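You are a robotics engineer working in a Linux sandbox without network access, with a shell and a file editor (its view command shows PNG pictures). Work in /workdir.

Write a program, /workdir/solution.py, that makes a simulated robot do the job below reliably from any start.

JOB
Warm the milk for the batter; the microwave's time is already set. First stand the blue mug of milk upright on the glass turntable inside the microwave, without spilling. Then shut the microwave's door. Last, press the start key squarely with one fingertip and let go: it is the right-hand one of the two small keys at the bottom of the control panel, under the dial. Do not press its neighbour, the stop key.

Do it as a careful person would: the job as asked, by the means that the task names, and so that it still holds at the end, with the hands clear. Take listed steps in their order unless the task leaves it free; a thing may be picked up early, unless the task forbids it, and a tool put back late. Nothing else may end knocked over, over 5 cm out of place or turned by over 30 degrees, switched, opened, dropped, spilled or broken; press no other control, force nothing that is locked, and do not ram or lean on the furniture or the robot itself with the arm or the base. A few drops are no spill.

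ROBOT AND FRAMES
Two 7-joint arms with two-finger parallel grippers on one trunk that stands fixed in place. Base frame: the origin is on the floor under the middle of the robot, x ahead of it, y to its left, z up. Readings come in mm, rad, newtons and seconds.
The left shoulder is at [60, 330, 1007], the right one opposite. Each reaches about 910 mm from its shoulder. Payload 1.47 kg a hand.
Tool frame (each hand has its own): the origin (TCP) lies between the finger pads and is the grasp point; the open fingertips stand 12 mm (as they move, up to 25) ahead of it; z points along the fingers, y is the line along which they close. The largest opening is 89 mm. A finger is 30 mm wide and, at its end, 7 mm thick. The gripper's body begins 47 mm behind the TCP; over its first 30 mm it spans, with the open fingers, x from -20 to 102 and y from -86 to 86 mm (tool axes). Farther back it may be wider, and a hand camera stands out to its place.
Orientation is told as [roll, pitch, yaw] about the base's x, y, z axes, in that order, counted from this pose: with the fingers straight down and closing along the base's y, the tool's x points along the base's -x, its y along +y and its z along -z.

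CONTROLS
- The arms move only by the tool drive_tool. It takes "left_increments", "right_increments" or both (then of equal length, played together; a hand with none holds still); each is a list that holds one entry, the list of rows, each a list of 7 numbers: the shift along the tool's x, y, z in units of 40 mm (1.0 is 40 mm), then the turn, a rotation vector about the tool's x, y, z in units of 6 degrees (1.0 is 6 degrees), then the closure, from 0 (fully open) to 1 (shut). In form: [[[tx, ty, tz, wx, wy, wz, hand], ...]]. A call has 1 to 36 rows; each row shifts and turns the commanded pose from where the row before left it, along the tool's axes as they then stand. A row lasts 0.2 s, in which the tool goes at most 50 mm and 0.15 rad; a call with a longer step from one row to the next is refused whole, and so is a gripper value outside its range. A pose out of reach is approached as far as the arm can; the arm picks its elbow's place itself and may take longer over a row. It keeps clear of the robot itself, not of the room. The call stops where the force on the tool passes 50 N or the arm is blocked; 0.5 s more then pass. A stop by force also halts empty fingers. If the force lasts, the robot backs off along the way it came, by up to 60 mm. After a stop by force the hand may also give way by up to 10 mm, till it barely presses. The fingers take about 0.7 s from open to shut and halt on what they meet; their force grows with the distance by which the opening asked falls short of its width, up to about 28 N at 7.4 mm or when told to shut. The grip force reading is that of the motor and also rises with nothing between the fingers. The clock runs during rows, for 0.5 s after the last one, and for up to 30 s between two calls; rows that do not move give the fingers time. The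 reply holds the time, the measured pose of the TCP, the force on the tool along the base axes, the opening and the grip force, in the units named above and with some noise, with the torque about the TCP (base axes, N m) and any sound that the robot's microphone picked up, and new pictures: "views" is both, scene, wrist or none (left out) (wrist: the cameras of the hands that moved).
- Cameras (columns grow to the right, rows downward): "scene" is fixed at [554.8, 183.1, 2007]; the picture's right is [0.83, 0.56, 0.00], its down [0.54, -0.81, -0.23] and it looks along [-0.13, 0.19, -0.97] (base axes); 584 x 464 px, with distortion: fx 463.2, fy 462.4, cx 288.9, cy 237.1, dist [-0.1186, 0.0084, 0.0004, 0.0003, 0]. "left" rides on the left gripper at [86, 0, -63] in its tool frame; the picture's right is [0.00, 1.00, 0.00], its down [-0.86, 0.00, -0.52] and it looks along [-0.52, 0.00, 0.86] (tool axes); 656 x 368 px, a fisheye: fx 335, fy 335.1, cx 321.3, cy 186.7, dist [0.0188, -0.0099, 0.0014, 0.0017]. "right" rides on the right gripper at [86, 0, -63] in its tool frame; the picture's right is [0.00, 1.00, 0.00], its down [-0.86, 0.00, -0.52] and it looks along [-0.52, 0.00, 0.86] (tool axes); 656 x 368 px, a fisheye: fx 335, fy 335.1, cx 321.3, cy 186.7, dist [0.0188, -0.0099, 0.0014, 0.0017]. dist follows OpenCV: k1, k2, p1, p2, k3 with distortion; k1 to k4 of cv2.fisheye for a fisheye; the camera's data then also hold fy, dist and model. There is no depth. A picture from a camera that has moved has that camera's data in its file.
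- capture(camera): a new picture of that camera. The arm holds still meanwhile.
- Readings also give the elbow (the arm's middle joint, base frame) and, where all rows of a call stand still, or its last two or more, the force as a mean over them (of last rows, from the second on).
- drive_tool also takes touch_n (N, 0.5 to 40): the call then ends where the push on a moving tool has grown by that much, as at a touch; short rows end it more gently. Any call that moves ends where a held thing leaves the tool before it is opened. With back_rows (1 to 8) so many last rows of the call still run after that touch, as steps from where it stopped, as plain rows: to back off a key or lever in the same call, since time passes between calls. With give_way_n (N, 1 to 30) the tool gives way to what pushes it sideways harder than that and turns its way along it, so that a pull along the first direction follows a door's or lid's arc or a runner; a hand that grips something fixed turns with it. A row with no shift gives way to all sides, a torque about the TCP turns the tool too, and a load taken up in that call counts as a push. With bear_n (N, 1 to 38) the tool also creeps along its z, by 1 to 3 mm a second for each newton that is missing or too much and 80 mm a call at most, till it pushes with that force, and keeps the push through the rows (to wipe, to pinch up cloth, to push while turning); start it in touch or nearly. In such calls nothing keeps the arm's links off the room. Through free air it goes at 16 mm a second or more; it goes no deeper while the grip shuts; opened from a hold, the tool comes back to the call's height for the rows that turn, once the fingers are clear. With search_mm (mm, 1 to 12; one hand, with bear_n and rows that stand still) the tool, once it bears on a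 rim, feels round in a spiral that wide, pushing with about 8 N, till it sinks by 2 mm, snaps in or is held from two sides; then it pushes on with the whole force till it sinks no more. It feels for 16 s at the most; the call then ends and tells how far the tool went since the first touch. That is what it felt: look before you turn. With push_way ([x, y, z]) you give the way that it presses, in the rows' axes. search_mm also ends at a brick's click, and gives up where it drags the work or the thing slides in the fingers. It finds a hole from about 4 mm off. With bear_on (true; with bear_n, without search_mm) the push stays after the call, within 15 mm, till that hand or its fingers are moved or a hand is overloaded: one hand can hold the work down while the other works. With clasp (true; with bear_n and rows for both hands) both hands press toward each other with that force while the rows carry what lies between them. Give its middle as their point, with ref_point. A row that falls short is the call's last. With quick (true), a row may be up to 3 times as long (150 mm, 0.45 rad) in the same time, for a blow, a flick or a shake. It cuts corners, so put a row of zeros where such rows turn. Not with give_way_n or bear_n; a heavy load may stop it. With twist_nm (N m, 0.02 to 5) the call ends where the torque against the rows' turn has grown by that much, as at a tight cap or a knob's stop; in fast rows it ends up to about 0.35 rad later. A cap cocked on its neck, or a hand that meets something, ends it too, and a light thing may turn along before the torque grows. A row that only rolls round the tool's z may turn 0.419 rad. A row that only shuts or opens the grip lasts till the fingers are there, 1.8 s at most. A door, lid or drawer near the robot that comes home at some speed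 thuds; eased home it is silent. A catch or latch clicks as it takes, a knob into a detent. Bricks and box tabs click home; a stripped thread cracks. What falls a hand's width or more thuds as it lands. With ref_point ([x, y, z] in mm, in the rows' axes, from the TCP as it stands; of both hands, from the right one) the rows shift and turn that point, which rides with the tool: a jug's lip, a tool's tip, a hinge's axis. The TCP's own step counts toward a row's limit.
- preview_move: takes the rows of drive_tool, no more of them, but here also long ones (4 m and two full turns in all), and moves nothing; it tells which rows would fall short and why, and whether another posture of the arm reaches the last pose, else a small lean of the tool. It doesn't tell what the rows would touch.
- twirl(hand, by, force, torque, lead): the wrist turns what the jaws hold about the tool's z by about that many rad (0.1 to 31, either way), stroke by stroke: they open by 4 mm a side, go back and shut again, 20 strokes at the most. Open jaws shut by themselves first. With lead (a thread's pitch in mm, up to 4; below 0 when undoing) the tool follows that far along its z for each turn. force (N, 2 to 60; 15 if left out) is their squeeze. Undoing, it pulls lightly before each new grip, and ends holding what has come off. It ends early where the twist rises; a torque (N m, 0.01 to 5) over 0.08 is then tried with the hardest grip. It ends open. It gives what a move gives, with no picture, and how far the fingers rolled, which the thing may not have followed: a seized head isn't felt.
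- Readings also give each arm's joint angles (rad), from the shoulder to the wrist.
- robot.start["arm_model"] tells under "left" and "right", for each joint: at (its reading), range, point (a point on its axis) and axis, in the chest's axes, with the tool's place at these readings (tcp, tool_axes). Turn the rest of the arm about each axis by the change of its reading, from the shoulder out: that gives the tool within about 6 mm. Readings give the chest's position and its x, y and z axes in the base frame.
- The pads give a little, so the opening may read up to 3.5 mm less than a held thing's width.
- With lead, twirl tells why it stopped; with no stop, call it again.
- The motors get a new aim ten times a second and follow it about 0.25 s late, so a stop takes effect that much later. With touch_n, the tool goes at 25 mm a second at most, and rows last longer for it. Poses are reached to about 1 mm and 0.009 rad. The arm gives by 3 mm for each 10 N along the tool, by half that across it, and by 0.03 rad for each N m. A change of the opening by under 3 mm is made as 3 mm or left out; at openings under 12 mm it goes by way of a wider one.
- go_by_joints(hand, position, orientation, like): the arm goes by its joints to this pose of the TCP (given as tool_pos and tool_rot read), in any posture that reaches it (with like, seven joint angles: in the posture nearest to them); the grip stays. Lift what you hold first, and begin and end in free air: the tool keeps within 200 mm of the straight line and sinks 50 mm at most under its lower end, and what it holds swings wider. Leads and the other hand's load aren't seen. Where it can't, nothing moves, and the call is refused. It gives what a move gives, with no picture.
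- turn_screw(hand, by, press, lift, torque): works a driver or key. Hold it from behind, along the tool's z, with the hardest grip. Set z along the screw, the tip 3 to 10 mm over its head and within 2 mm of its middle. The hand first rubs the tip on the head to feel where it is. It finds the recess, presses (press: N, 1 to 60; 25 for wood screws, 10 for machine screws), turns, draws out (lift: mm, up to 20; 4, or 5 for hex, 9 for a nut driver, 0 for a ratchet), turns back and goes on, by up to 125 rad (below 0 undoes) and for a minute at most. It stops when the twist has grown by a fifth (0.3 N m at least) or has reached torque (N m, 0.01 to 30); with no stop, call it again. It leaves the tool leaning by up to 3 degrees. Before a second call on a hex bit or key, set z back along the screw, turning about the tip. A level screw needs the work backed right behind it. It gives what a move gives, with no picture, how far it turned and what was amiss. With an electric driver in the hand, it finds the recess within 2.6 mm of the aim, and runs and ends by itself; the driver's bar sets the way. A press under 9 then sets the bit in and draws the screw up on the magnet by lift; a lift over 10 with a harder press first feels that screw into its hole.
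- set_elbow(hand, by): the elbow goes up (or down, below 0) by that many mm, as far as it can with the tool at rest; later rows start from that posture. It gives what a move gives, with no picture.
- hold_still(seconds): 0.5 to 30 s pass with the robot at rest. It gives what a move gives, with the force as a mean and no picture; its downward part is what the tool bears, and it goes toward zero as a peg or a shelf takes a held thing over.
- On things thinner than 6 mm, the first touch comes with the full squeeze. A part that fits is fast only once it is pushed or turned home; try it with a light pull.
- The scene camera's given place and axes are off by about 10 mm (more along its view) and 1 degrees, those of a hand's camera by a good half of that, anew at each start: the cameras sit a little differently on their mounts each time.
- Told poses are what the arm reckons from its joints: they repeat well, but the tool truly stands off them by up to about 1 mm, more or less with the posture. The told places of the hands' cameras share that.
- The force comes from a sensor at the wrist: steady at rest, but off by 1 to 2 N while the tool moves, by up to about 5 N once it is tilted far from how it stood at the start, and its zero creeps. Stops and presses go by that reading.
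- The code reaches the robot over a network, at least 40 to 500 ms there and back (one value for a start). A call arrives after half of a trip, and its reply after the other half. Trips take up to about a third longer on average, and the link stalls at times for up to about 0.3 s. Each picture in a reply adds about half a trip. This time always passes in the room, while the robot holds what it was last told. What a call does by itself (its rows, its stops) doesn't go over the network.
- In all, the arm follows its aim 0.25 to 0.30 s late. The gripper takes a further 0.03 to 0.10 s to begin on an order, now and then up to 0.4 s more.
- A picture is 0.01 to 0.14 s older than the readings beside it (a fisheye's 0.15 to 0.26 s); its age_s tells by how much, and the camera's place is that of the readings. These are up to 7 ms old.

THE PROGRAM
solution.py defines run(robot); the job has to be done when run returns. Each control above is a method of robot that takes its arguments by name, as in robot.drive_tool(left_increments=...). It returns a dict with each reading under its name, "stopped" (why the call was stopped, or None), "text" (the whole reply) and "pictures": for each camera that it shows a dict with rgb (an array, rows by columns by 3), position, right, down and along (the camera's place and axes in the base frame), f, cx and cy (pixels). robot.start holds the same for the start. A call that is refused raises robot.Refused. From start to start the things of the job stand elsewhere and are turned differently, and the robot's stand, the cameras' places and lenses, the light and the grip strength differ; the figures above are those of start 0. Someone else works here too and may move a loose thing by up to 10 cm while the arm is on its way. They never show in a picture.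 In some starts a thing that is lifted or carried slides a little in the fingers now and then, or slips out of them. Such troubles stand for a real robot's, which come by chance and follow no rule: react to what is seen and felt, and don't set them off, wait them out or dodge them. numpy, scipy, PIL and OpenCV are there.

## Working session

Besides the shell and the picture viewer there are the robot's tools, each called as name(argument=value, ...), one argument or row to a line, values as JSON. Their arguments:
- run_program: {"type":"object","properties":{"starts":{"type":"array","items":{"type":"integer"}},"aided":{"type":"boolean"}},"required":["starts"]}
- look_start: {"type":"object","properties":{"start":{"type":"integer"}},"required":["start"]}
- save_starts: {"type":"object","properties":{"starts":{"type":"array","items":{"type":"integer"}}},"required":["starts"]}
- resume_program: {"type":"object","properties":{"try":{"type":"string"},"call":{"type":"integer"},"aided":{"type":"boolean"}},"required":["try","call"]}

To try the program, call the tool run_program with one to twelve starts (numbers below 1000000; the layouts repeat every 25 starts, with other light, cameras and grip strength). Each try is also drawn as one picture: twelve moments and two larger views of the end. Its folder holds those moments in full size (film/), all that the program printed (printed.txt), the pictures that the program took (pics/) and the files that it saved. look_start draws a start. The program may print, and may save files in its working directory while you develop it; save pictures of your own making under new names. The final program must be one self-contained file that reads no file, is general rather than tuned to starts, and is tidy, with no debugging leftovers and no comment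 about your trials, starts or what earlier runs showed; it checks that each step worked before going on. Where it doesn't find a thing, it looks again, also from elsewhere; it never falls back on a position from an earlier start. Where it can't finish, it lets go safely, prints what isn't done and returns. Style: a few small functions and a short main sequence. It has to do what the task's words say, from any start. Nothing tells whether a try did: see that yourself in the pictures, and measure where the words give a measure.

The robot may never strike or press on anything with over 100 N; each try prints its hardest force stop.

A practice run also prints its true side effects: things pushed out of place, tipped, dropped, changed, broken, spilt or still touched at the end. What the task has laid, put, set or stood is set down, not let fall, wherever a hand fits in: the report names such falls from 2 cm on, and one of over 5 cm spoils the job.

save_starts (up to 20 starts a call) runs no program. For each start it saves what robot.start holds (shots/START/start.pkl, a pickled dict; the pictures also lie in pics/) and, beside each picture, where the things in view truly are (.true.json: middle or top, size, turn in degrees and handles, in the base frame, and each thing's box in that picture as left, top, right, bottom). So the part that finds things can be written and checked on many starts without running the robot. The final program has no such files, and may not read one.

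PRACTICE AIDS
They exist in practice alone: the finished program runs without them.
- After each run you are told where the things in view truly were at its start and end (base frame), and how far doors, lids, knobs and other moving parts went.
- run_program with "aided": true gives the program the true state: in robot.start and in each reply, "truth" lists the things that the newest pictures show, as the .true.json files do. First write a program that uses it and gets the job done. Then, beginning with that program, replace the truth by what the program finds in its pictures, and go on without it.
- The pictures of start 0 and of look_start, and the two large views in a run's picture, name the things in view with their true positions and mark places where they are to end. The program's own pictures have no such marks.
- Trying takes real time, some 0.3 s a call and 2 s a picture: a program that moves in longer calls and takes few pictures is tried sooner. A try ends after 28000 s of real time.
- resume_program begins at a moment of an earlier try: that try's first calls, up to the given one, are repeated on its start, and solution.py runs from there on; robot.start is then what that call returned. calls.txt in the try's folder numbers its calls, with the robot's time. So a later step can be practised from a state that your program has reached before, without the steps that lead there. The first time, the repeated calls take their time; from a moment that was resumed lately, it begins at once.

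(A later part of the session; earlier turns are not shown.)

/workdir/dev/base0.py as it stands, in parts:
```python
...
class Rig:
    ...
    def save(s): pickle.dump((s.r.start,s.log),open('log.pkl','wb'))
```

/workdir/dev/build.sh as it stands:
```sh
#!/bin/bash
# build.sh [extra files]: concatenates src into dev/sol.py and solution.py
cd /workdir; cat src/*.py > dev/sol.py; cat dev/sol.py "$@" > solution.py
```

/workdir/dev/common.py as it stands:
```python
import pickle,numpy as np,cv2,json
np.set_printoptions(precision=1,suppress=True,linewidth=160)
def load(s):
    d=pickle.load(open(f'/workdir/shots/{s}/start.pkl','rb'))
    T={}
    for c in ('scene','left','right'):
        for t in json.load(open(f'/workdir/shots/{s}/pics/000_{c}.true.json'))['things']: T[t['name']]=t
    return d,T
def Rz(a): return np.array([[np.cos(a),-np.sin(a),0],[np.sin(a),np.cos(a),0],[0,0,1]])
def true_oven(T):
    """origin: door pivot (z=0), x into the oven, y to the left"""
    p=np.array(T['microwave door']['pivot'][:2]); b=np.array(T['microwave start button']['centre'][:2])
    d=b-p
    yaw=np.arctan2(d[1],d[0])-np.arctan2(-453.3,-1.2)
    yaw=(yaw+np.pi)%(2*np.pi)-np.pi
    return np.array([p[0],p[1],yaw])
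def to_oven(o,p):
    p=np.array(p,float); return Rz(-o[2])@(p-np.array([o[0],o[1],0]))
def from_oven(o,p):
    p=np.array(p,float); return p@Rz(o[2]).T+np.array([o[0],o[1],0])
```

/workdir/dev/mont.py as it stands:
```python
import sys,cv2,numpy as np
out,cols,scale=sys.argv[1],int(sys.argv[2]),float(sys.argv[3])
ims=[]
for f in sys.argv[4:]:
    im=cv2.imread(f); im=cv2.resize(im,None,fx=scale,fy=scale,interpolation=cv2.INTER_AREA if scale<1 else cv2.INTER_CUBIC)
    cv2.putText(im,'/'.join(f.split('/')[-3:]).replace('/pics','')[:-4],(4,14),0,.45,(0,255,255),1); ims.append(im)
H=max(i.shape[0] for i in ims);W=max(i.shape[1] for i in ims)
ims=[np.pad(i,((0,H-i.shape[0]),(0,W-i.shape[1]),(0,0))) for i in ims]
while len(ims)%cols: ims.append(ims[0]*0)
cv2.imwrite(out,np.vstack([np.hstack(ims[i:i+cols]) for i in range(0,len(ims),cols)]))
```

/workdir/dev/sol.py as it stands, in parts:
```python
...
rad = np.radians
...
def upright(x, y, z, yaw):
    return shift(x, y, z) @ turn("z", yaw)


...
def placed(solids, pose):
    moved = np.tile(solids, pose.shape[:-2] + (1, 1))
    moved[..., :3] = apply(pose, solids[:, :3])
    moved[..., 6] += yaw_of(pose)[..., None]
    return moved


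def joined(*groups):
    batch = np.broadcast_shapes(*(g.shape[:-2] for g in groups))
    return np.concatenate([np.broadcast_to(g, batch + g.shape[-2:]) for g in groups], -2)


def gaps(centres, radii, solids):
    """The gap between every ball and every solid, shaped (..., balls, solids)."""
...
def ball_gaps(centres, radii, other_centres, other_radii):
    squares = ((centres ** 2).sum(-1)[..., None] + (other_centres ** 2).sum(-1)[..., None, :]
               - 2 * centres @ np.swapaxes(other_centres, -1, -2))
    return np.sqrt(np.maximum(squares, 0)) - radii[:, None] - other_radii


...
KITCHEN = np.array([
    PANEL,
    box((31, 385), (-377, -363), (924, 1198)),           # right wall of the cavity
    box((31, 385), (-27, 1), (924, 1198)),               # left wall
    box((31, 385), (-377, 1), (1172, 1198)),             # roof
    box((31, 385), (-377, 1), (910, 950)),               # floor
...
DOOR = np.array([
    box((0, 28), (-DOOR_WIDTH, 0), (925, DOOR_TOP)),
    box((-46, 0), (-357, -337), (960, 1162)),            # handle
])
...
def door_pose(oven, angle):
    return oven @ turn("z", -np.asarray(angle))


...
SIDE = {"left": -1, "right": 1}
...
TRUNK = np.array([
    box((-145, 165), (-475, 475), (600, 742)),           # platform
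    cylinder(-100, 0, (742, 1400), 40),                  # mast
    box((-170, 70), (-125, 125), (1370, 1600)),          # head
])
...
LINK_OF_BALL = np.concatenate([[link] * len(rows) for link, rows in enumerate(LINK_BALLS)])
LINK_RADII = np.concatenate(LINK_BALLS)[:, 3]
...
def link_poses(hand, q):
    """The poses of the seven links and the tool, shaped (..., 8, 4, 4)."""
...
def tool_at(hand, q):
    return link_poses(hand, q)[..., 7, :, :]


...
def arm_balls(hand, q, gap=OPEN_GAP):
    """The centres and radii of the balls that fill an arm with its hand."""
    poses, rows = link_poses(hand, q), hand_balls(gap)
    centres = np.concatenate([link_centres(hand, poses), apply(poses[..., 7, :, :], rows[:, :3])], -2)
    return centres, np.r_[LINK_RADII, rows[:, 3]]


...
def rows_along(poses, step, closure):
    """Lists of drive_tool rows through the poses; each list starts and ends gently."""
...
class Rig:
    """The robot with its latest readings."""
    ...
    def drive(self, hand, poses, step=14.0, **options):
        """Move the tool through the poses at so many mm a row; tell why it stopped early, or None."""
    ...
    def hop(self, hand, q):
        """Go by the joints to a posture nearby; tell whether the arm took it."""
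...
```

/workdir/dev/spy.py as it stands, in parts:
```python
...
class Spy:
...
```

View /workdir/dev/z.png

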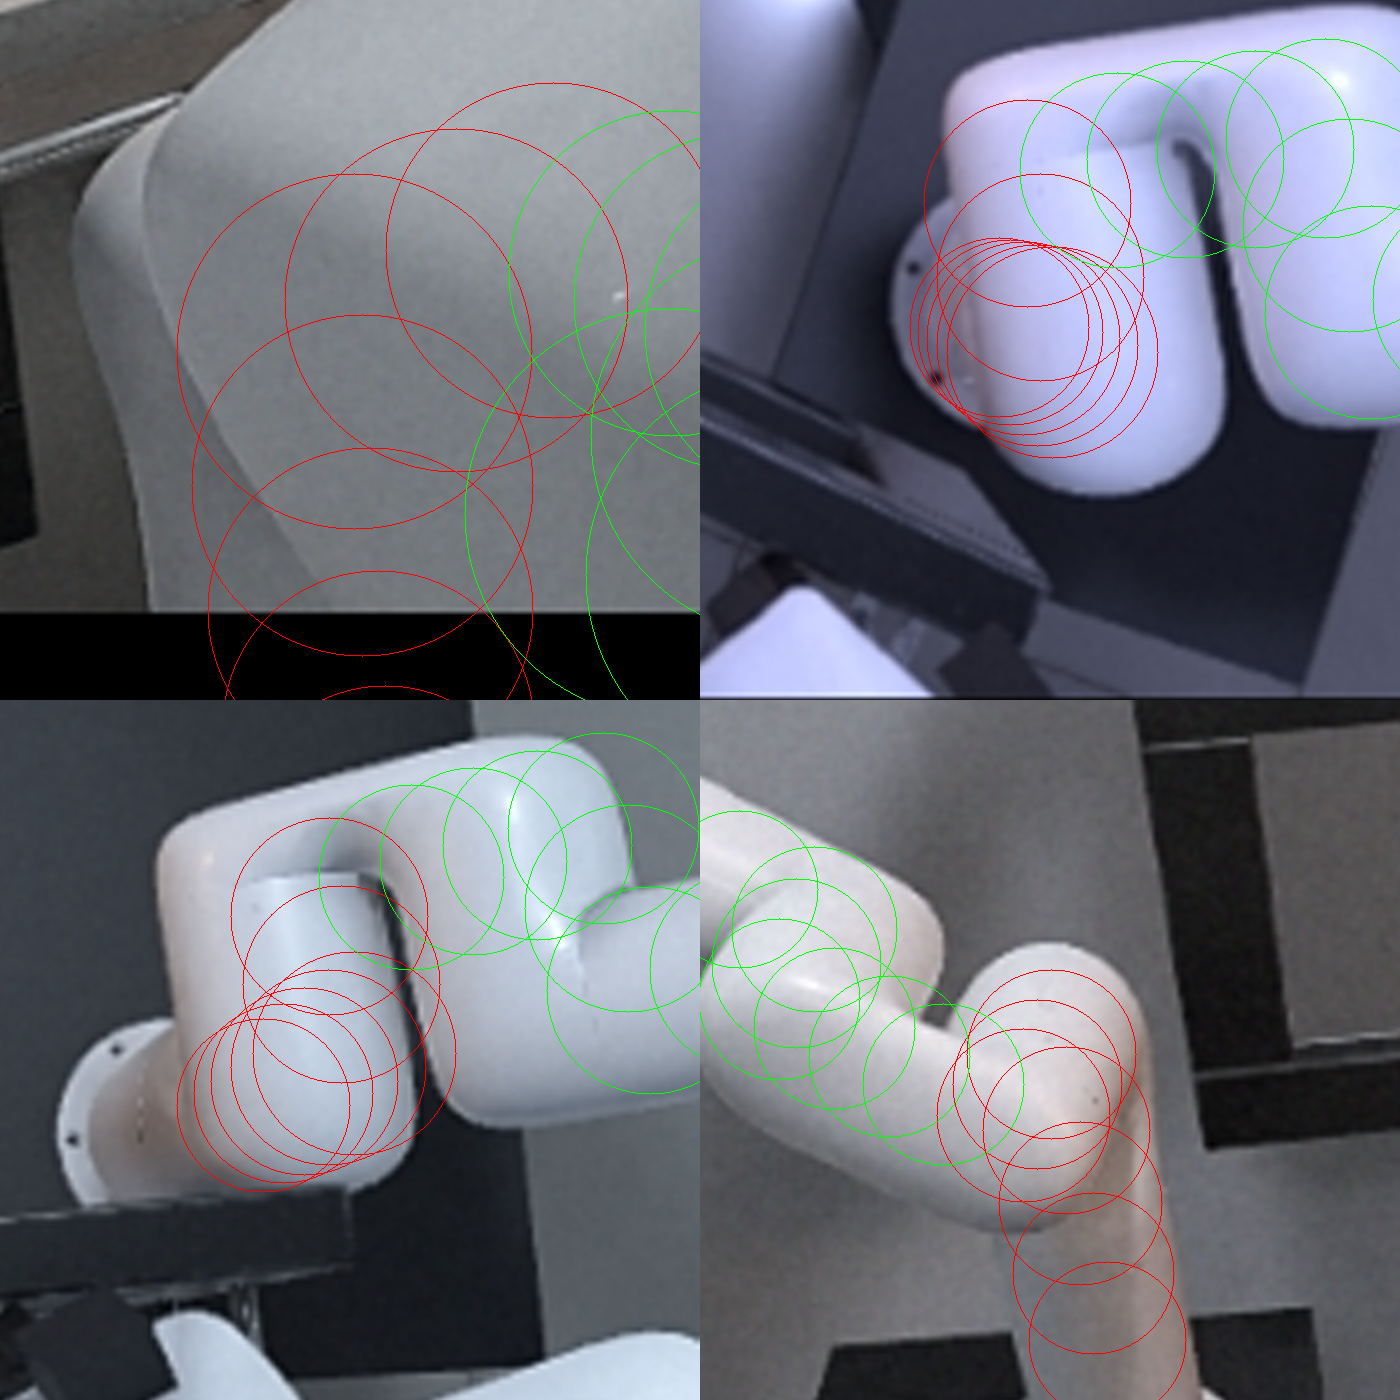

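```bash
cd /workdir && grep -ac "leant" runs/007_start*/printed.txt; cat > dev/t12.py <<'E'
import sys,glob; sys.path.insert(0,'/workdir/dev')
from sol import *
from common import true_oven
import pickle
np.set_printoptions(precision=0,suppress=True,linewidth=170)
for f in sorted(glob.glob('runs/00[67]_start*/log.pkl')):
    L=pickle.load(open(f,'rb')); T={}
    for t in L[0][3]['truth']: T[t['name']]=t
    o=true_oven(T); oven=upright(o[0],o[1],0,o[2]); ang=100; best=np.full(9,999.); 
    for e in L:
        for t in e[3].get('truth',[]): T[t['name']]=t
        if 'left_joint angles' not in e[3]: continue
        sol=placed(KITCHEN,oven)
        if e[1] not in('inside','door') : sol=joined(sol,placed(DOOR,door_pose(oven,rad(T['microwave door']['now']))))
        for h in SIDE:
            q=np.array(e[3][h+'_joint angles']); P=link_poses(h,q)[:,:3,3]
            segs=[np.linspace(P[1]+(P[3]-P[1])*.3,P[3],10),np.linspace(P[3],P[4],12),np.linspace(P[4],P[6],6)]
            g=[gaps(s,np.zeros(len(s)),sol).min() for s in segs]
            c,r=arm_balls(h,q); gg=gaps(c,r,sol).min(1)[:len(LINK_RADII)]
            best=np.minimum(best,g+[gg[LINK_OF_BALL==k].min() for k in range(6)])
    print(f.split('/')[1],'axis dist upper/fore/wrist',best[:3],'ball gaps',best[3:])
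E
python dev/t12.py; python - <<'E'
import pickle
L=pickle.load(open('/workdir/runs/007_start24/log.pkl','rb'))
print([e for e in L if e[0]=='drive_tool'][-1][3]['text'])
E
```

```text
runs/007_start1/printed.txt:0
runs/007_start11/printed.txt:0
runs/007_start12/printed.txt:0
runs/007_start14/printed.txt:0
runs/007_start15/printed.txt:0
runs/007_start17/printed.txt:2
runs/007_start2/printed.txt:0
runs/007_start21/printed.txt:0
runs/007_start22/printed.txt:2
runs/007_start24/printed.txt:2
runs/007_start4/printed.txt:2
runs/007_start7/printed.txt:0
006_start0 axis dist upper/fore/wrist [190.  95.  79.] ball gaps [154. 149. 118. 114.  51.  53.]
007_start1 axis dist upper/fore/wrist [183.  98.  87.] ball gaps [211. 232. 127. 122.  52.  56.]
007_start11 axis dist upper/fore/wrist [129.  99.  78.] ball gaps [172. 109.  28.  33.  34.  50.]
007_start12 axis dist upper/fore/wrist [323. 234. 136.] ball gaps [201. 298. 293. 284. 168. 103.]
007_start14 axis dist upper/fore/wrist [317. 165. 103.] ball gaps [231. 282. 242. 211.  87.  67.]
007_start15 axis dist upper/fore/wrist [231.  96.  79.] ball gaps [212. 220. 156.  73.  29.  51.]
007_start17 axis dist upper/fore/wrist [ 87. 107.  77.] ball gaps [91. 30. 53. 78. 36. 41.]
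007_start2 axis dist upper/fore/wrist [197.  95.  77.] ball gaps [214. 181. 109. 117.  50.  37.]
007_start21 axis dist upper/fore/wrist [168.  93.  76.] ball gaps [254. 184.  83.  84.  43.  50.]
007_start22 axis dist upper/fore/wrist [56. 80. 83.] ball gaps [70. 23. 20. 71. 35. 57.]
007_start24 axis dist upper/fore/wrist [100. 100.  86.] ball gaps [81. 54. 58. 65. 37. 65.]
007_start4 axis dist upper/fore/wrist [64. 83. 83.] ball gaps [53. 30. 43. 69. 38. 62.]
007_start7 axis dist upper/fore/wrist [208. 106.  82.] ball gaps [216. 157. 122. 111.  53.  53.]
t: 118.5
left_tool_pos: [192.1, 405.3, 1197.7]
left_tool_rot: [0.003, -0.071, -1.184]
left_contact_force: [0.0, -0.1, 0.0]
left_wrist_torque: [0.01, 0.0, -0.01]
left_finger_gap: 0.0
left_finger_force: 23.3
left_joint angles: [0.117, -0.977, -0.232, 2.032, -0.141, 2.04, 1.874]
left_elbow: [-151.0, 366.8, 1213.0]
right_tool_pos: [54.4, -328.5, 1782.3]
right_tool_rot: [2.861, 0.105, -1.517]
right_contact_force: [1.6, -2.7, -0.3]
right_wrist_torque: [-0.37, -0.23, 0.1]
right_finger_gap: 88.8
right_finger_force: 0.1
right_joint angles: [-0.309, -0.901, -0.005, 1.703, -0.021, -0.503, -1.173]
right_elbow: [-128.1, -271.1, 1230.0]
left joints allow a turn about the tool's z of: [6.283, -3.84]
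the left upper arm leant on something, up to 49 N
chest position: [-1.2, -0.1, 1007.0]
chest axes: [[1.0, 0.0, 0.0013], [0.0, 1.0, 0.0], [-0.0013, 0.0, 1.0]]
hardest press of base, trunk or arm so far: 48 N
stops so far: 1
stopped in row 4 (left hand): the arm was blocked (upper arm on something outside); the commanded pose is now the measured one
```

```bash
cd /workdir && grep -a "MOVED\|REFUSED\|no way" runs/007_start*/printed.txt | cut -c1-150; python - <<'E'
import pickle
L=pickle.load(open('/workdir/runs/007_start24/log.pkl','rb'))
for i,e in enumerate(L):
    if 40<i<62:
        r=e[3]; m=[t for t in r.get('truth',[]) if t['name']=='mug']
        print(i,e[0],e[1],r.get('t'),r.get('left_tool_pos'),r.get('left_contact_force'),r.get('left_wrist_torque'),r.get('left_finger_gap'),r.get('left_finger_force'),m and (m[0]['centre'],m[0]['yaw'],m[0]['tilt'],m[0]['foot_top_z']))
E
ls runs/007_start24/pics/*.png | tr '\n' ' '; P=runs/007_start24/pics; python dev/mont.py dev/z.png 3 1 $(ls $P/*_left.png | sed -n '2,10p')
```

```text
runs/007_start21/printed.txt:no way
runs/007_start4/printed.txt:REFUSED go_by_joints it found no way there; nothing moved
41 drive_tool lifted 78.9 [414.5, 172.8, 989.3] [1.3, -2.5, 4.4] [-0.03, 0.0, -0.05] 79.6 27.6 ([425.0, 193.0, 958.0], 82.0, 0, [910.0, 1005.0])
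42 capture front None None None None None None ([425.0, 193.0, 958.0], 82.0, 0, [910.0, 1005.0])
43 drive_tool front 85.6 [685.0, 220.2, 1043.7] [-3.4, -0.2, 7.4] [-0.15, 0.28, -0.07] 78.8 27.0 ([678.0, 234.0, 1014.0], 79.0, 31, [941.0, 1087.0])
44 capture hover None None None None None None ([678.0, 234.0, 1014.0], 79.0, 31, [941.0, 1087.0])
45 drive_tool hover 87.6 [684.7, 220.5, 1043.6] [1.2, -0.7, -1.4] [-0.11, -0.12, -0.01] 78.8 27.6 ([678.0, 235.0, 1014.0], 79.0, 31, [941.0, 1087.0])
46 drive_tool hover 89.3 [684.4, 221.8, 1043.4] [0.4, 0.3, -0.4] [0.0, -0.05, -0.04] 88.8 0.1 ([677.0, 236.0, 1014.0], 79.0, 31, [940.0, 1088.0])
47 drive_tool hover 95.5 [387.1, 148.2, 1047.6] [0.6, 0.6, -0.3] [-0.02, -0.03, -0.06] 88.8 0.1 ([654.0, 228.0, 1009.0], 73.0, 0, [962.0, 1057.0])
48 capture left None None None None None None ([654.0, 228.0, 1009.0], 73.0, 0, [962.0, 1057.0])
49 capture left None None None None None None ([654.0, 228.0, 1009.0], 73.0, 0, [962.0, 1057.0])
50 go_by_joints left 97.6 [375.7, 134.0, 1086.3] [0.9, 0.7, -0.4] [-0.01, -0.07, -0.06] 88.8 0.1 ([654.0, 228.0, 1009.0], 73.0, 0, [962.0, 1057.0])
51 capture inside None None None None None None ([654.0, 228.0, 1009.0], 73.0, 0, [962.0, 1057.0])
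52 drive_tool inside 102.8 [375.8, 134.1, 1086.1] [0.8, 0.7, -0.4] [-0.01, -0.07, -0.07] 0.0 23.2 ([654.0, 228.0, 1009.0], 73.0, 0, [962.0, 1057.0])
53 go_by_joints inside 104.4 [364.8, 53.4, 987.2] [0.3, 0.2, -0.3] [-0.01, -0.01, -0.01] 0.0 22.7 ([654.0, 228.0, 1009.0], 73.0, 0, [962.0, 1057.0])
54 go_by_joints inside 106.5 [426.5, 162.8, 1199.6] [0.1, 0.1, -0.2] [-0.02, -0.02, -0.02] 0.0 22.6 ([654.0, 228.0, 1009.0], 73.0, 0, [962.0, 1057.0])
55 go_by_joints inside 107.9 [343.5, 308.3, 1397.5] [0.3, 0.5, -0.2] [-0.04, -0.01, -0.05] 0.0 23.0 ([654.0, 228.0, 1009.0], 73.0, 0, [962.0, 1057.0])
56 go_by_joints inside 110.0 [299.7, 456.4, 1294.6] [0.0, 0.0, -0.4] [0.0, -0.02, -0.01] 0.0 22.7 ([654.0, 228.0, 1009.0], 73.0, 0, [962.0, 1057.0])
57 go_by_joints inside 111.3 [206.8, 520.4, 1196.5] [0.2, -0.3, -0.1] [0.06, 0.05, 0.01] 0.0 22.8 ([654.0, 228.0, 1009.0], 73.0, 0, [962.0, 1057.0])
58 drive_tool inside 117.0 [192.3, 411.9, 1197.4] [0.1, -0.1, 0.1] [0.01, 0.0, -0.01] 0.0 22.9 ([654.0, 228.0, 1009.0], 73.0, 0, [962.0, 1057.0])
59 drive_tool inside 118.5 [192.1, 405.3, 1197.7] [0.0, -0.1, 0.0] [0.01, 0.0, -0.01] 0.0 23.3 ([654.0, 228.0, 1009.0], 73.0, 0, [962.0, 1057.0])
60 capture door None None None None None None ([654.0, 228.0, 1009.0], 73.0, 0, [962.0, 1057.0])
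61 capture door None None None None None None ([654.0, 228.0, 1009.0], 73.0, 0, [962.0, 1057.0])
runs/007_start24/pics/000_left.png runs/007_start24/pics/000_right.png runs/007_start24/pics/000_scene.png runs/007_start24/pics/012_scene.png runs/007_start24/pics/036_left.png runs/007_start24/pics/042_left.png runs/007_start24/pics/046_left.png runs/007_start24/pics/048_left.png runs/007_start24/pics/053_left.png runs/007_start24/pics/056_left.png runs/007_start24/pics/061_left.png runs/007_start24/pics/062_scene.png runs/007_start24/pics/064_left.png runs/007_start24/pics/076_scene.png runs/007_start24/pics/077_left.png 
```

View /workdir/dev/z.png

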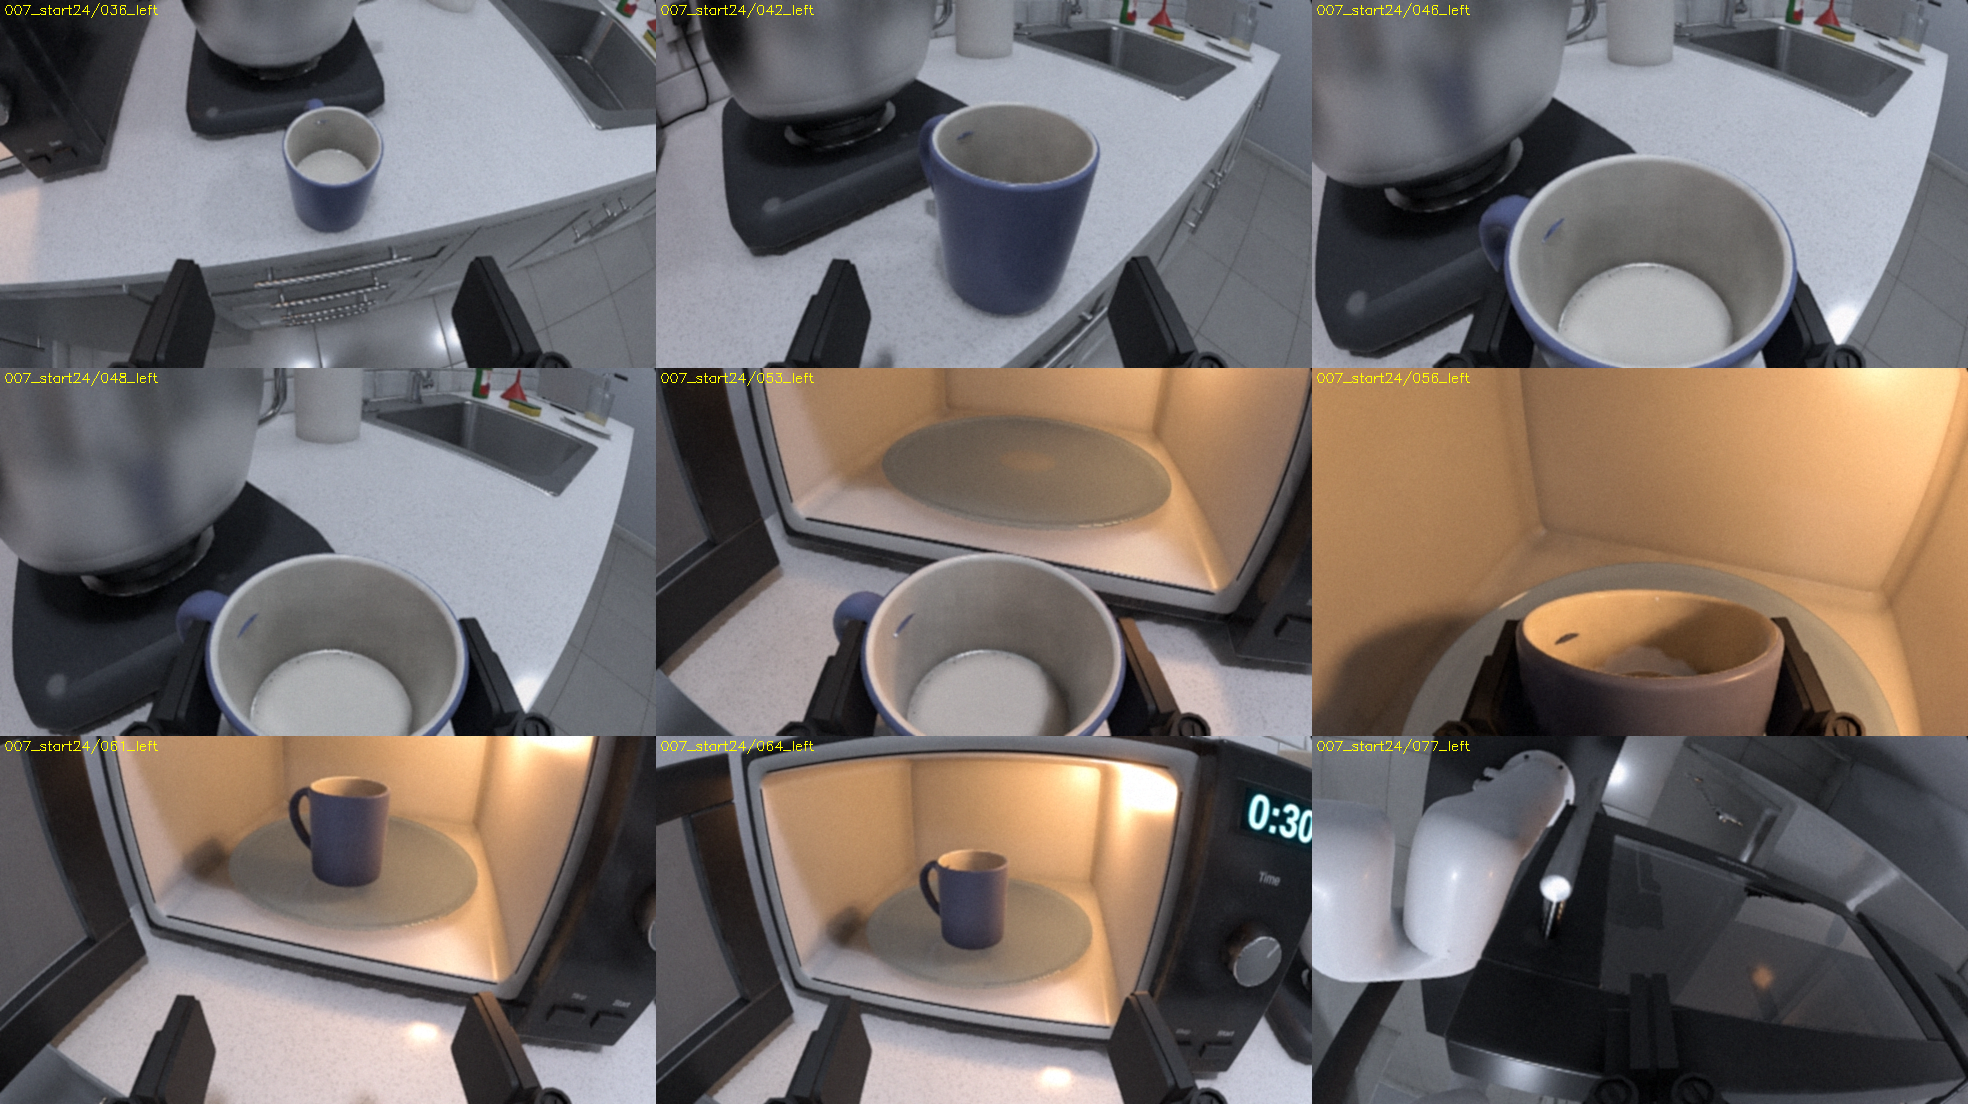

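```bash
cd /workdir && cat > dev/t13.py <<'E'
import sys,glob; sys.path.insert(0,'/workdir/dev')
from sol import *
import pickle
np.set_printoptions(precision=2,suppress=True,linewidth=200)
n=0;rows=[]
for f in sorted(glob.glob('runs/00[67]_start*/log.pkl')):
    L=pickle.load(open(f,'rb')); last=L[0][3]; prev=None
    for i,e in enumerate(L):
        if e[0]=='go_by_joints':
            h=e[2]['hand']; n+=1; like=np.array(e[2]['like']); q=np.array(e[3][h+'_joint angles']); q0=np.array(last[h+'_joint angles'])
            c,r=arm_balls(h,like); rank=np.r_[LINK_OF_BALL,np.full(len(r)-len(LINK_RADII),7)]
            selfgap=ball_gaps(c,r,c,r)[rank[:,None]-rank>=3].min(); trunk=gaps(c[rank>0],r[rank>0],TRUNK).min()
            rows.append([abs(q-like).max(),selfgap,trunk,*like,abs(like-q0).max()])
            if abs(q-like).max()>.28 and (prev is None or abs(like-prev).max()>.01):
                print(f.split('/')[1][4:],i,h[0],'from',q0,'like',like,'dev',q-like,'self %.0f trunk %.0f'%(selfgap,trunk)); prev=like
        if 'left_joint angles' in e[3]: last=e[3]
rows=np.array(rows); print(n,np.percentile(rows[:,0],[50,75,90,95,99])); np.save('dev/hops.npy',rows)
E
python dev/t13.py
```

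```text
start0 20 r from [-0.11 -0.41  0.18  1.62  0.29 -0.3  -1.21] like [-0.3 -0.9  0.   1.7  0.  -0.5 -1.2] dev [-0.66  0.09 -0.24 -0.13 -0.66 -0.17  1.32] self 53 trunk 108
start1 14 l from [ 0.12 -0.35  0.31  1.93  0.07 -0.59 -0.71] like [-0.3 -0.9  0.   1.7  0.  -0.5 -1.2] dev [-0.67  0.1  -0.24 -0.14 -0.66 -0.18  1.33] self 53 trunk 108
start1 46 r from [-1.6  -1.39  1.01  2.27  1.11  1.21 -0.1 ] like [-1.36 -1.27  0.76  2.28  1.07  0.81  0.14] dev [ 0.22  0.18 -0.02  0.03 -0.3  -0.2   0.18] self 59 trunk 44
start1 84 r from [ 1.29  0.2  -0.89  2.42  1.52 -1.05 -0.6 ] like [ 1.39  0.66 -1.07  2.52  1.38 -1.06 -0.12] dev [-2.3  -1.24  2.17  0.12 -3.18  1.94  2.74] self 59 trunk 117
start11 13 l from [-0.1  -0.84  0.4   2.11  1.16 -0.83 -1.47] like [-0.24 -1.05  0.81  2.47  1.63 -0.67 -1.66] dev [ 0.33  0.25 -0.12 -0.   -0.15 -0.33 -0.01] self 53 trunk 80
start11 26 r from [-0.23 -1.11  0.62  2.36  0.84  0.3  -0.51] like [-0.27 -1.3   0.71  2.52  1.39  0.74 -0.65] dev [ 0.37  0.26 -0.09  0.05 -0.36 -0.38  0.2 ] self 55 trunk 74
start11 88 l from [-0.44 -1.04  0.83  2.77 -1.22  0.57  1.51] like [-0.42 -1.02  0.67  2.55 -0.97  0.35  0.96] dev [ 0.3   0.18 -0.14 -0.05 -0.31  0.25  0.19] self 53 trunk 79
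start15 80 r from [-1.36 -1.22  1.56  1.7  -0.06  1.2  -0.3 ] like [-1.34 -1.18  1.35  1.58 -0.09  1.67 -0.18] dev [ 0.03  0.38  0.3  -0.02 -0.35  0.1   0.3 ] self 58 trunk 75
start15 81 r from [-1.31 -0.79  1.64  1.56 -0.44  1.76  0.12] like [-1.57 -1.22  1.55  1.22 -0.27  1.86  0.11] dev [-0.03  0.22  0.29 -0.02 -0.25  0.08  0.16] self 59 trunk 122
start15 82 r from [-1.6  -1.01  1.83  1.2  -0.52  1.94  0.28] like [-1.34 -1.18  1.35  1.58 -0.09  1.67 -0.18] dev [ 0.03  0.38  0.3  -0.02 -0.35  0.1   0.3 ] self 58 trunk 75
start15 83 r from [-1.31 -0.79  1.65  1.56 -0.44  1.77  0.12] like [-1.43 -1.09  1.38  1.41 -0.62  1.53 -0.04] dev [-0.01  0.33  0.36 -0.04 -0.38  0.23  0.17] self 59 trunk 80
start17 17 l from [ 0.8  -1.07  0.66  3.07 -0.74  1.55  1.55] like [ 0.89 -1.6   0.86  2.89 -0.54  1.18  1.33] dev [ 0.37  0.38 -0.19 -0.06 -0.34  0.34  0.34] self 53 trunk 71
start21 26 r from [-1.49 -1.29  1.23  1.92  0.74  0.96  0.96] like [-1.69 -1.67  1.15  1.57  1.14  1.18  0.61] dev [ 0.1   0.36  0.32  0.04 -0.48 -0.28  0.2 ] self 55 trunk 139
start21 56 r from [-0.12 -0.43  0.2   1.69  0.1  -0.12  0.73] like [-0.3 -0.9  0.   1.7  0.  -0.5  1.2] dev [ 0.4   0.04  0.17 -0.07  0.52 -0.07 -0.9 ] self 53 trunk 108
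start21 66 l from [ 0.84  0.01 -0.29  1.68  1.31  0.36 -1.2 ] like [ 1.12 -0.03 -0.68  1.54  1.06  0.91 -1.1 ] dev [-0.35  0.    0.34 -0.    0.01  0.   -0.  ] self 53 trunk 125
start21 143 l from [ 0.33 -0.86 -0.33  1.62  0.44  0.77  0.57] like [ 0.14 -1.17 -0.17  1.71  0.55  0.44  0.03] dev [-0.26  0.06 -0.06 -0.04  0.43  0.16 -0.24] self 59 trunk 200
start22 13 l from [ 0.26 -1.34  0.27  2.17  0.89 -0.55 -1.13] like [ 0.51 -1.55  0.41  2.39  1.37 -0.59 -1.15] dev [ 0.55  0.29  0.11 -0.06 -0.13 -0.54 -0.25] self 53 trunk 92
start22 16 l from [ 0.89 -1.3   0.53  2.42  2.17 -1.24 -1.74] like [ 0.76 -1.23  0.81  2.62  2.53 -0.96 -1.72] dev [ 0.24  0.21 -0.01  0.05 -0.22 -0.18  0.31] self 53 trunk 73
start22 67 l from [ 0.17 -1.17 -0.5   1.92 -0.17  1.43  0.28] like [ 0.3  -1.25 -0.62  1.97 -0.25  1.92  0.68] dev [-0.58  0.36  0.02  0.02  0.31 -0.06 -0.5 ] self 54 trunk 214
start24 15 l from [ 0.13 -1.76  0.41  2.97 -0.49  0.19 -0.24] like [ 0.28 -1.72  0.57  2.93 -0.44  0.44  0.23] dev [ 0.96  0.45 -0.31 -0.12 -0.97  0.86  0.61] self 58 trunk 110
start24 16 l from [ 1.24 -1.27  0.26  2.81 -1.41  1.29  0.85] like [ 0.89 -1.46  0.58  2.83 -0.86  1.1   1.01] dev [ 0.32  0.2  -0.11 -0.04 -0.22  0.29  0.18] self 53 trunk 93
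start24 17 l from [ 1.21 -1.26  0.47  2.8  -1.08  1.39  1.19] like [ 0.88 -1.45  0.68  2.82 -0.69  1.15  1.18] dev [ 0.41  0.29 -0.18 -0.05 -0.3   0.36  0.28] self 53 trunk 76
start24 18 l from [ 1.29 -1.16  0.5   2.77 -0.99  1.51  1.45] like [ 0.92 -1.4   0.7   2.81 -0.65  1.21  1.31] dev [ 0.33  0.24 -0.15 -0.04 -0.25  0.26  0.24] self 53 trunk 69
start7 96 r from [-0.54 -0.42  1.37  2.48  1.11 -0.43  0.04] like [-0.74 -0.74  1.69  2.4   1.16 -0.69 -0.14] dev [-0.59  0.51  0.74 -0.08 -0.04 -0.46 -0.35] self 59 trunk 48
779 [0.03 0.05 0.08 0.2  0.58]
```

```bash
cd /workdir && sed -n '80,87p' runs/007_start1/calls.txt; cat > dev/probe2.py <<'E'
def run(robot):
    spy=Spy(robot); rig=Rig(spy)
    like=np.array([1.39,0.66,-1.07,2.52,1.38,-1.06,-0.12]); q0=rig.q['right'].copy(); print(q0)
    poses=tool_at('right',np.linspace(q0,like,6))
    rows=list(rows_along(poses,14,0.))[0]
    print(robot.preview_move(right_increments=[rows])['text'])
    rig.drive('right',poses); print(rig.q['right'],rig.reading['text'])
    for k in range(3):
        print(rig.hop('right',rig.q['right']+(like-rig.q['right'])*(k/2)),rig.q['right'])
E
dev/build.sh dev/spy.py dev/probe2.py
```

```text
80 149.8 s drive_tool
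81 155.7 s drive_tool
82 155.9 s capture
83 156.2 s capture
84 161.4 s go_by_joints
85 163.1 s go_by_joints
86 164.6 s go_by_joints
87 166.1 s go_by_joints
```

resume_program(
  try="runs/007_start1",
  call=81,
  aided=true,
)

```text
start 1: the program ran to its end; ended at 162 s after 5 calls; force stops 0; side effects: none; picture: runs/009_start1/film.png
truly, at the start (base frame, mm): mug middle [223.0, -683.0, 957.0], turned 20.0 degrees; microwave plate top [708.0, -636.0, 962.0], turned -142.0 degrees; microwave door middle [639.0, -204.0, 1061.0], turned to 100.0 degrees (shut 0.0, open 100.0); microwave start button middle [383.0, -641.0, 959.0], slid to -0.0 (shut 0.0, open 2.0); microwave stop button middle [418.0, -614.0, 959.0], slid to -0.0 (shut 0.0, open 2.0); stand mixer beater middle [245.0, -901.0, 1036.0], turned to -0.0 degrees (shut 0.0, open 180.0); mixer bowl middle [231.0, -913.0, 1026.0], turned -142.0 degrees; stand mixer head middle [295.0, -965.0, 1196.0], turned to -0.0 degrees (shut 0.0, open 50.0); microwave time dial middle [395.0, -621.0, 1067.0], turned to 30.0 degrees (shut 0.0, open 330.0); stand mixer speed dial middle [284.0, -1068.0, 1198.0], turned to 0.0 degrees (shut 0.0, open 120.0); stand mixer middle [288.0, -956.0, 1022.0], turned -142.0 degrees
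truly, at the end (base frame, mm): mug middle [728.0, -631.0, 1009.0], turned -29.0 degrees; microwave plate top [708.0, -636.0, 962.0], turned -142.0 degrees; microwave door middle [639.0, -204.0, 1061.0], turned to 100.0 degrees (shut 0.0, open 100.0); microwave start button middle [383.0, -641.0, 959.0], slid to -0.0 (shut 0.0, open 2.0); microwave stop button middle [418.0, -614.0, 959.0], slid to -0.0 (shut 0.0, open 2.0); microwave time dial middle [395.0, -621.0, 1067.0], turned to 30.0 degrees (shut 0.0, open 330.0); microwave turntable middle [708.0, -636.0, 958.0], turned to 0.0 degrees (shut 0.0, open 90.0)
truly, parts that move: microwave door turns from 0 (shut) to 100 (open) degrees: 100 at the start, 100 to 100 on the way, 100 at the end; microwave start button slides from 0 (shut) to 2 (open) mm: -0 at the start, -0 to -0 on the way, -0 at the end; microwave stop button slides from 0 (shut) to 2 (open) mm: -0 at the start, -0 to -0 on the way, -0 at the end; stand mixer beater turns from 0 (shut) to 180 (open) degrees: -0 at the start, -0 to -0 on the way, -0 at the end; stand mixer head turns from 0 (shut) to 50 (open) degrees: -0 at the start, -0 to -0 on the way, -0 at the end; microwave time dial turns from 0 (shut) to 330 (open) degrees: 30 at the start, 30 to 30 on the way, 30 at the end; stand mixer speed dial turns from 0 (shut) to 120 (open) degrees: 0 at the start, 0 to 0 on the way, 0 at the end; top kitchen unit drawer slides from 0 (shut) to 475 (open) mm: 0 at the start, 0 to 0 on the way, 0 at the end
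[ 1.29  0.2  -0.89  2.42  1.52 -1.05 -0.6 ]
every row is in reach
  1 drive r t 158.4 [509.8, -411.1, 1061.0] F [0.1, 0.3, 0.4] gap 88.9  []
[ 1.24  0.53 -0.92  2.51  1.34 -1.19 -0.17] t: 158.4
left_tool_pos: [55.7, 329.6, 1783.0]
left_tool_rot: [-2.859, 0.108, 1.515]
left_contact_force: [1.0, 4.1, 3.4]
left_wrist_torque: [0.54, 0.0, -0.16]
left_finger_gap: 88.9
left_finger_force: 0.0
left_joint angles: [-0.311, -0.899, -0.009, 1.698, -0.023, -0.497, -1.166]
left_elbow: [-127.2, 270.2, 1230.9]
right_tool_pos: [509.8, -411.1, 1061.0]
right_tool_rot: [3.061, 1.477, -0.932]
right_contact_force: [0.1, 0.3, 0.4]
right_wrist_torque: [0.03, 0.04, -0.01]
right_finger_gap: 88.9
right_finger_force: 0.0
right_joint angles: [1.241, 0.529, -0.915, 2.51, 1.337, -1.194, -0.169]
right_elbow: [156.0, -176.9, 1244.0]
right joints allow a turn about the tool's z of: [3.316, -2.967]
chest position: [-0.0, -0.1, 1007.0]
chest axes: [[1.0, 0.0, 0.0], [0.0, 1.0, 0.0], [0.0, 0.0, 1.0]]
True [ 1.22  0.52 -0.89  2.51  1.33 -1.21 -0.17]
True [ 1.29  0.57 -0.96  2.51  1.35 -1.15 -0.15]
True [ 1.38  0.64 -1.06  2.52  1.38 -1.07 -0.13]
```

```bash
cd /workdir && python - <<'E'
import pickle
L=pickle.load(open('/workdir/runs/007_start1/log.pkl','rb'))
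like=L[84][2]['like']; print(L[84][2], L[84][3]['text'])
open('/workdir/dev/probe2.py','w').write(f'''
def run(robot):
    spy=Spy(robot); rig=Rig(spy)
    like=np.array({like}); q0=rig.q['right'].copy(); print(q0)
    for f in (.5,1,.5,0,.75,0,1,0,1):
        ok=rig.hop('right',q0+(like-q0)*f); print(f,ok,rig.q['right'])
        if not ok: break
''')
E
dev/build.sh dev/spy.py dev/probe2.py
```

```text
{'hand': 'right', 'position': [510.738221880344, -411.5223592042683, 1060.342933237156], 'orientation': [-3.1415926535897927, 1.4771884618282423, -0.851546655727939], 'like': [1.3892193775603408, 0.656842377810908, -1.070204739474679, 2.5188269676836614, 1.3788651784339463, -1.0554662755162965, -0.11836633172711532]} t: 161.4
left_tool_pos: [55.9, 329.5, 1783.1]
left_tool_rot: [-2.859, 0.108, 1.515]
left_contact_force: [1.0, 4.2, 3.6]
left_wrist_torque: [0.54, 0.0, -0.16]
left_finger_gap: 88.9
left_finger_force: 0.1
left_joint angles: [-0.311, -0.899, -0.009, 1.698, -0.023, -0.497, -1.166]
left_elbow: [-127.0, 269.9, 1230.9]
right_tool_pos: [511.3, -411.2, 1060.2]
right_tool_rot: [-3.135, 1.478, -0.841]
right_contact_force: [0.0, 0.5, 0.4]
right_wrist_torque: [0.04, 0.05, -0.02]
right_finger_gap: 88.9
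right_finger_force: 0.0
right_joint angles: [-0.911, -0.583, 1.098, 2.642, -1.798, 0.887, 2.623]
right_elbow: [10.0, -190.1, 1264.9]
chest position: [-0.0, -0.1, 1007.0]
chest axes: [[1.0, 0.0, 0.0], [0.0, 1.0, 0.0], [0.0, 0.0, 1.0]]
```

resume_program(
  try="runs/007_start1",
  call=81,
  aided=true,
)

```text
start 1: the program ran to its end; ended at 165 s after 5 calls; force stops 0; side effects: none; picture: runs/010_start1/film.png
truly, at the start (base frame, mm): mug middle [223.0, -683.0, 957.0], turned 20.0 degrees; microwave plate top [708.0, -636.0, 962.0], turned -142.0 degrees; microwave door middle [639.0, -204.0, 1061.0], turned to 100.0 degrees (shut 0.0, open 100.0); microwave start button middle [383.0, -641.0, 959.0], slid to -0.0 (shut 0.0, open 2.0); microwave stop button middle [418.0, -614.0, 959.0], slid to -0.0 (shut 0.0, open 2.0); stand mixer beater middle [245.0, -901.0, 1036.0], turned to -0.0 degrees (shut 0.0, open 180.0); mixer bowl middle [231.0, -913.0, 1026.0], turned -142.0 degrees; stand mixer head middle [295.0, -965.0, 1196.0], turned to -0.0 degrees (shut 0.0, open 50.0); microwave time dial middle [395.0, -621.0, 1067.0], turned to 30.0 degrees (shut 0.0, open 330.0); stand mixer speed dial middle [284.0, -1068.0, 1198.0], turned to 0.0 degrees (shut 0.0, open 120.0); stand mixer middle [288.0, -956.0, 1022.0], turned -142.0 degrees
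truly, at the end (base frame, mm): mug middle [728.0, -631.0, 1009.0], turned -29.0 degrees; microwave plate top [708.0, -636.0, 962.0], turned -142.0 degrees; microwave door middle [639.0, -204.0, 1061.0], turned to 100.0 degrees (shut 0.0, open 100.0); microwave start button middle [383.0, -641.0, 959.0], slid to -0.0 (shut 0.0, open 2.0); microwave stop button middle [418.0, -614.0, 959.0], slid to -0.0 (shut 0.0, open 2.0); microwave time dial middle [395.0, -621.0, 1067.0], turned to 30.0 degrees (shut 0.0, open 330.0); microwave turntable middle [708.0, -636.0, 958.0], turned to 0.0 degrees (shut 0.0, open 90.0)
truly, parts that move: microwave door turns from 0 (shut) to 100 (open) degrees: 100 at the start, 100 to 100 on the way, 100 at the end; microwave start button slides from 0 (shut) to 2 (open) mm: -0 at the start, -0 to -0 on the way, -0 at the end; microwave stop button slides from 0 (shut) to 2 (open) mm: -0 at the start, -0 to -0 on the way, -0 at the end; stand mixer beater turns from 0 (shut) to 180 (open) degrees: -0 at the start, -0 to -0 on the way, -0 at the end; stand mixer head turns from 0 (shut) to 50 (open) degrees: -0 at the start, -0 to -0 on the way, -0 at the end; microwave time dial turns from 0 (shut) to 330 (open) degrees: 30 at the start, 30 to 30 on the way, 30 at the end; stand mixer speed dial turns from 0 (shut) to 120 (open) degrees: 0 at the start, 0 to 0 on the way, 0 at the end; microwave turntable turns from 0 (shut) to 90 (open) degrees: 0 at the start, 0 to 0 on the way, 0 at the end
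[ 1.29  0.2  -0.89  2.42  1.52 -1.05 -0.6 ]
0.5 True [ 1.31  0.41 -0.94  2.46  1.45 -1.07 -0.37]
1 True [ 1.38  0.64 -1.06  2.51  1.38 -1.06 -0.13]
0.5 True [ 1.31  0.41 -0.95  2.47  1.44 -1.07 -0.36]
0 True [ 1.36  0.23 -0.96  2.41  1.54 -1.03 -0.61]
  5 go_by r t 165.0 [512.5, -411.7, 1053.0] F [0.0, 0.1, 0.7] gap 88.9 [-2.7  -2.02  2.26  0.22 -2.34  0.97  2.39] []
0.75 False [-1.34 -1.48  1.24  2.71 -0.93 -0.08  2.15]
```

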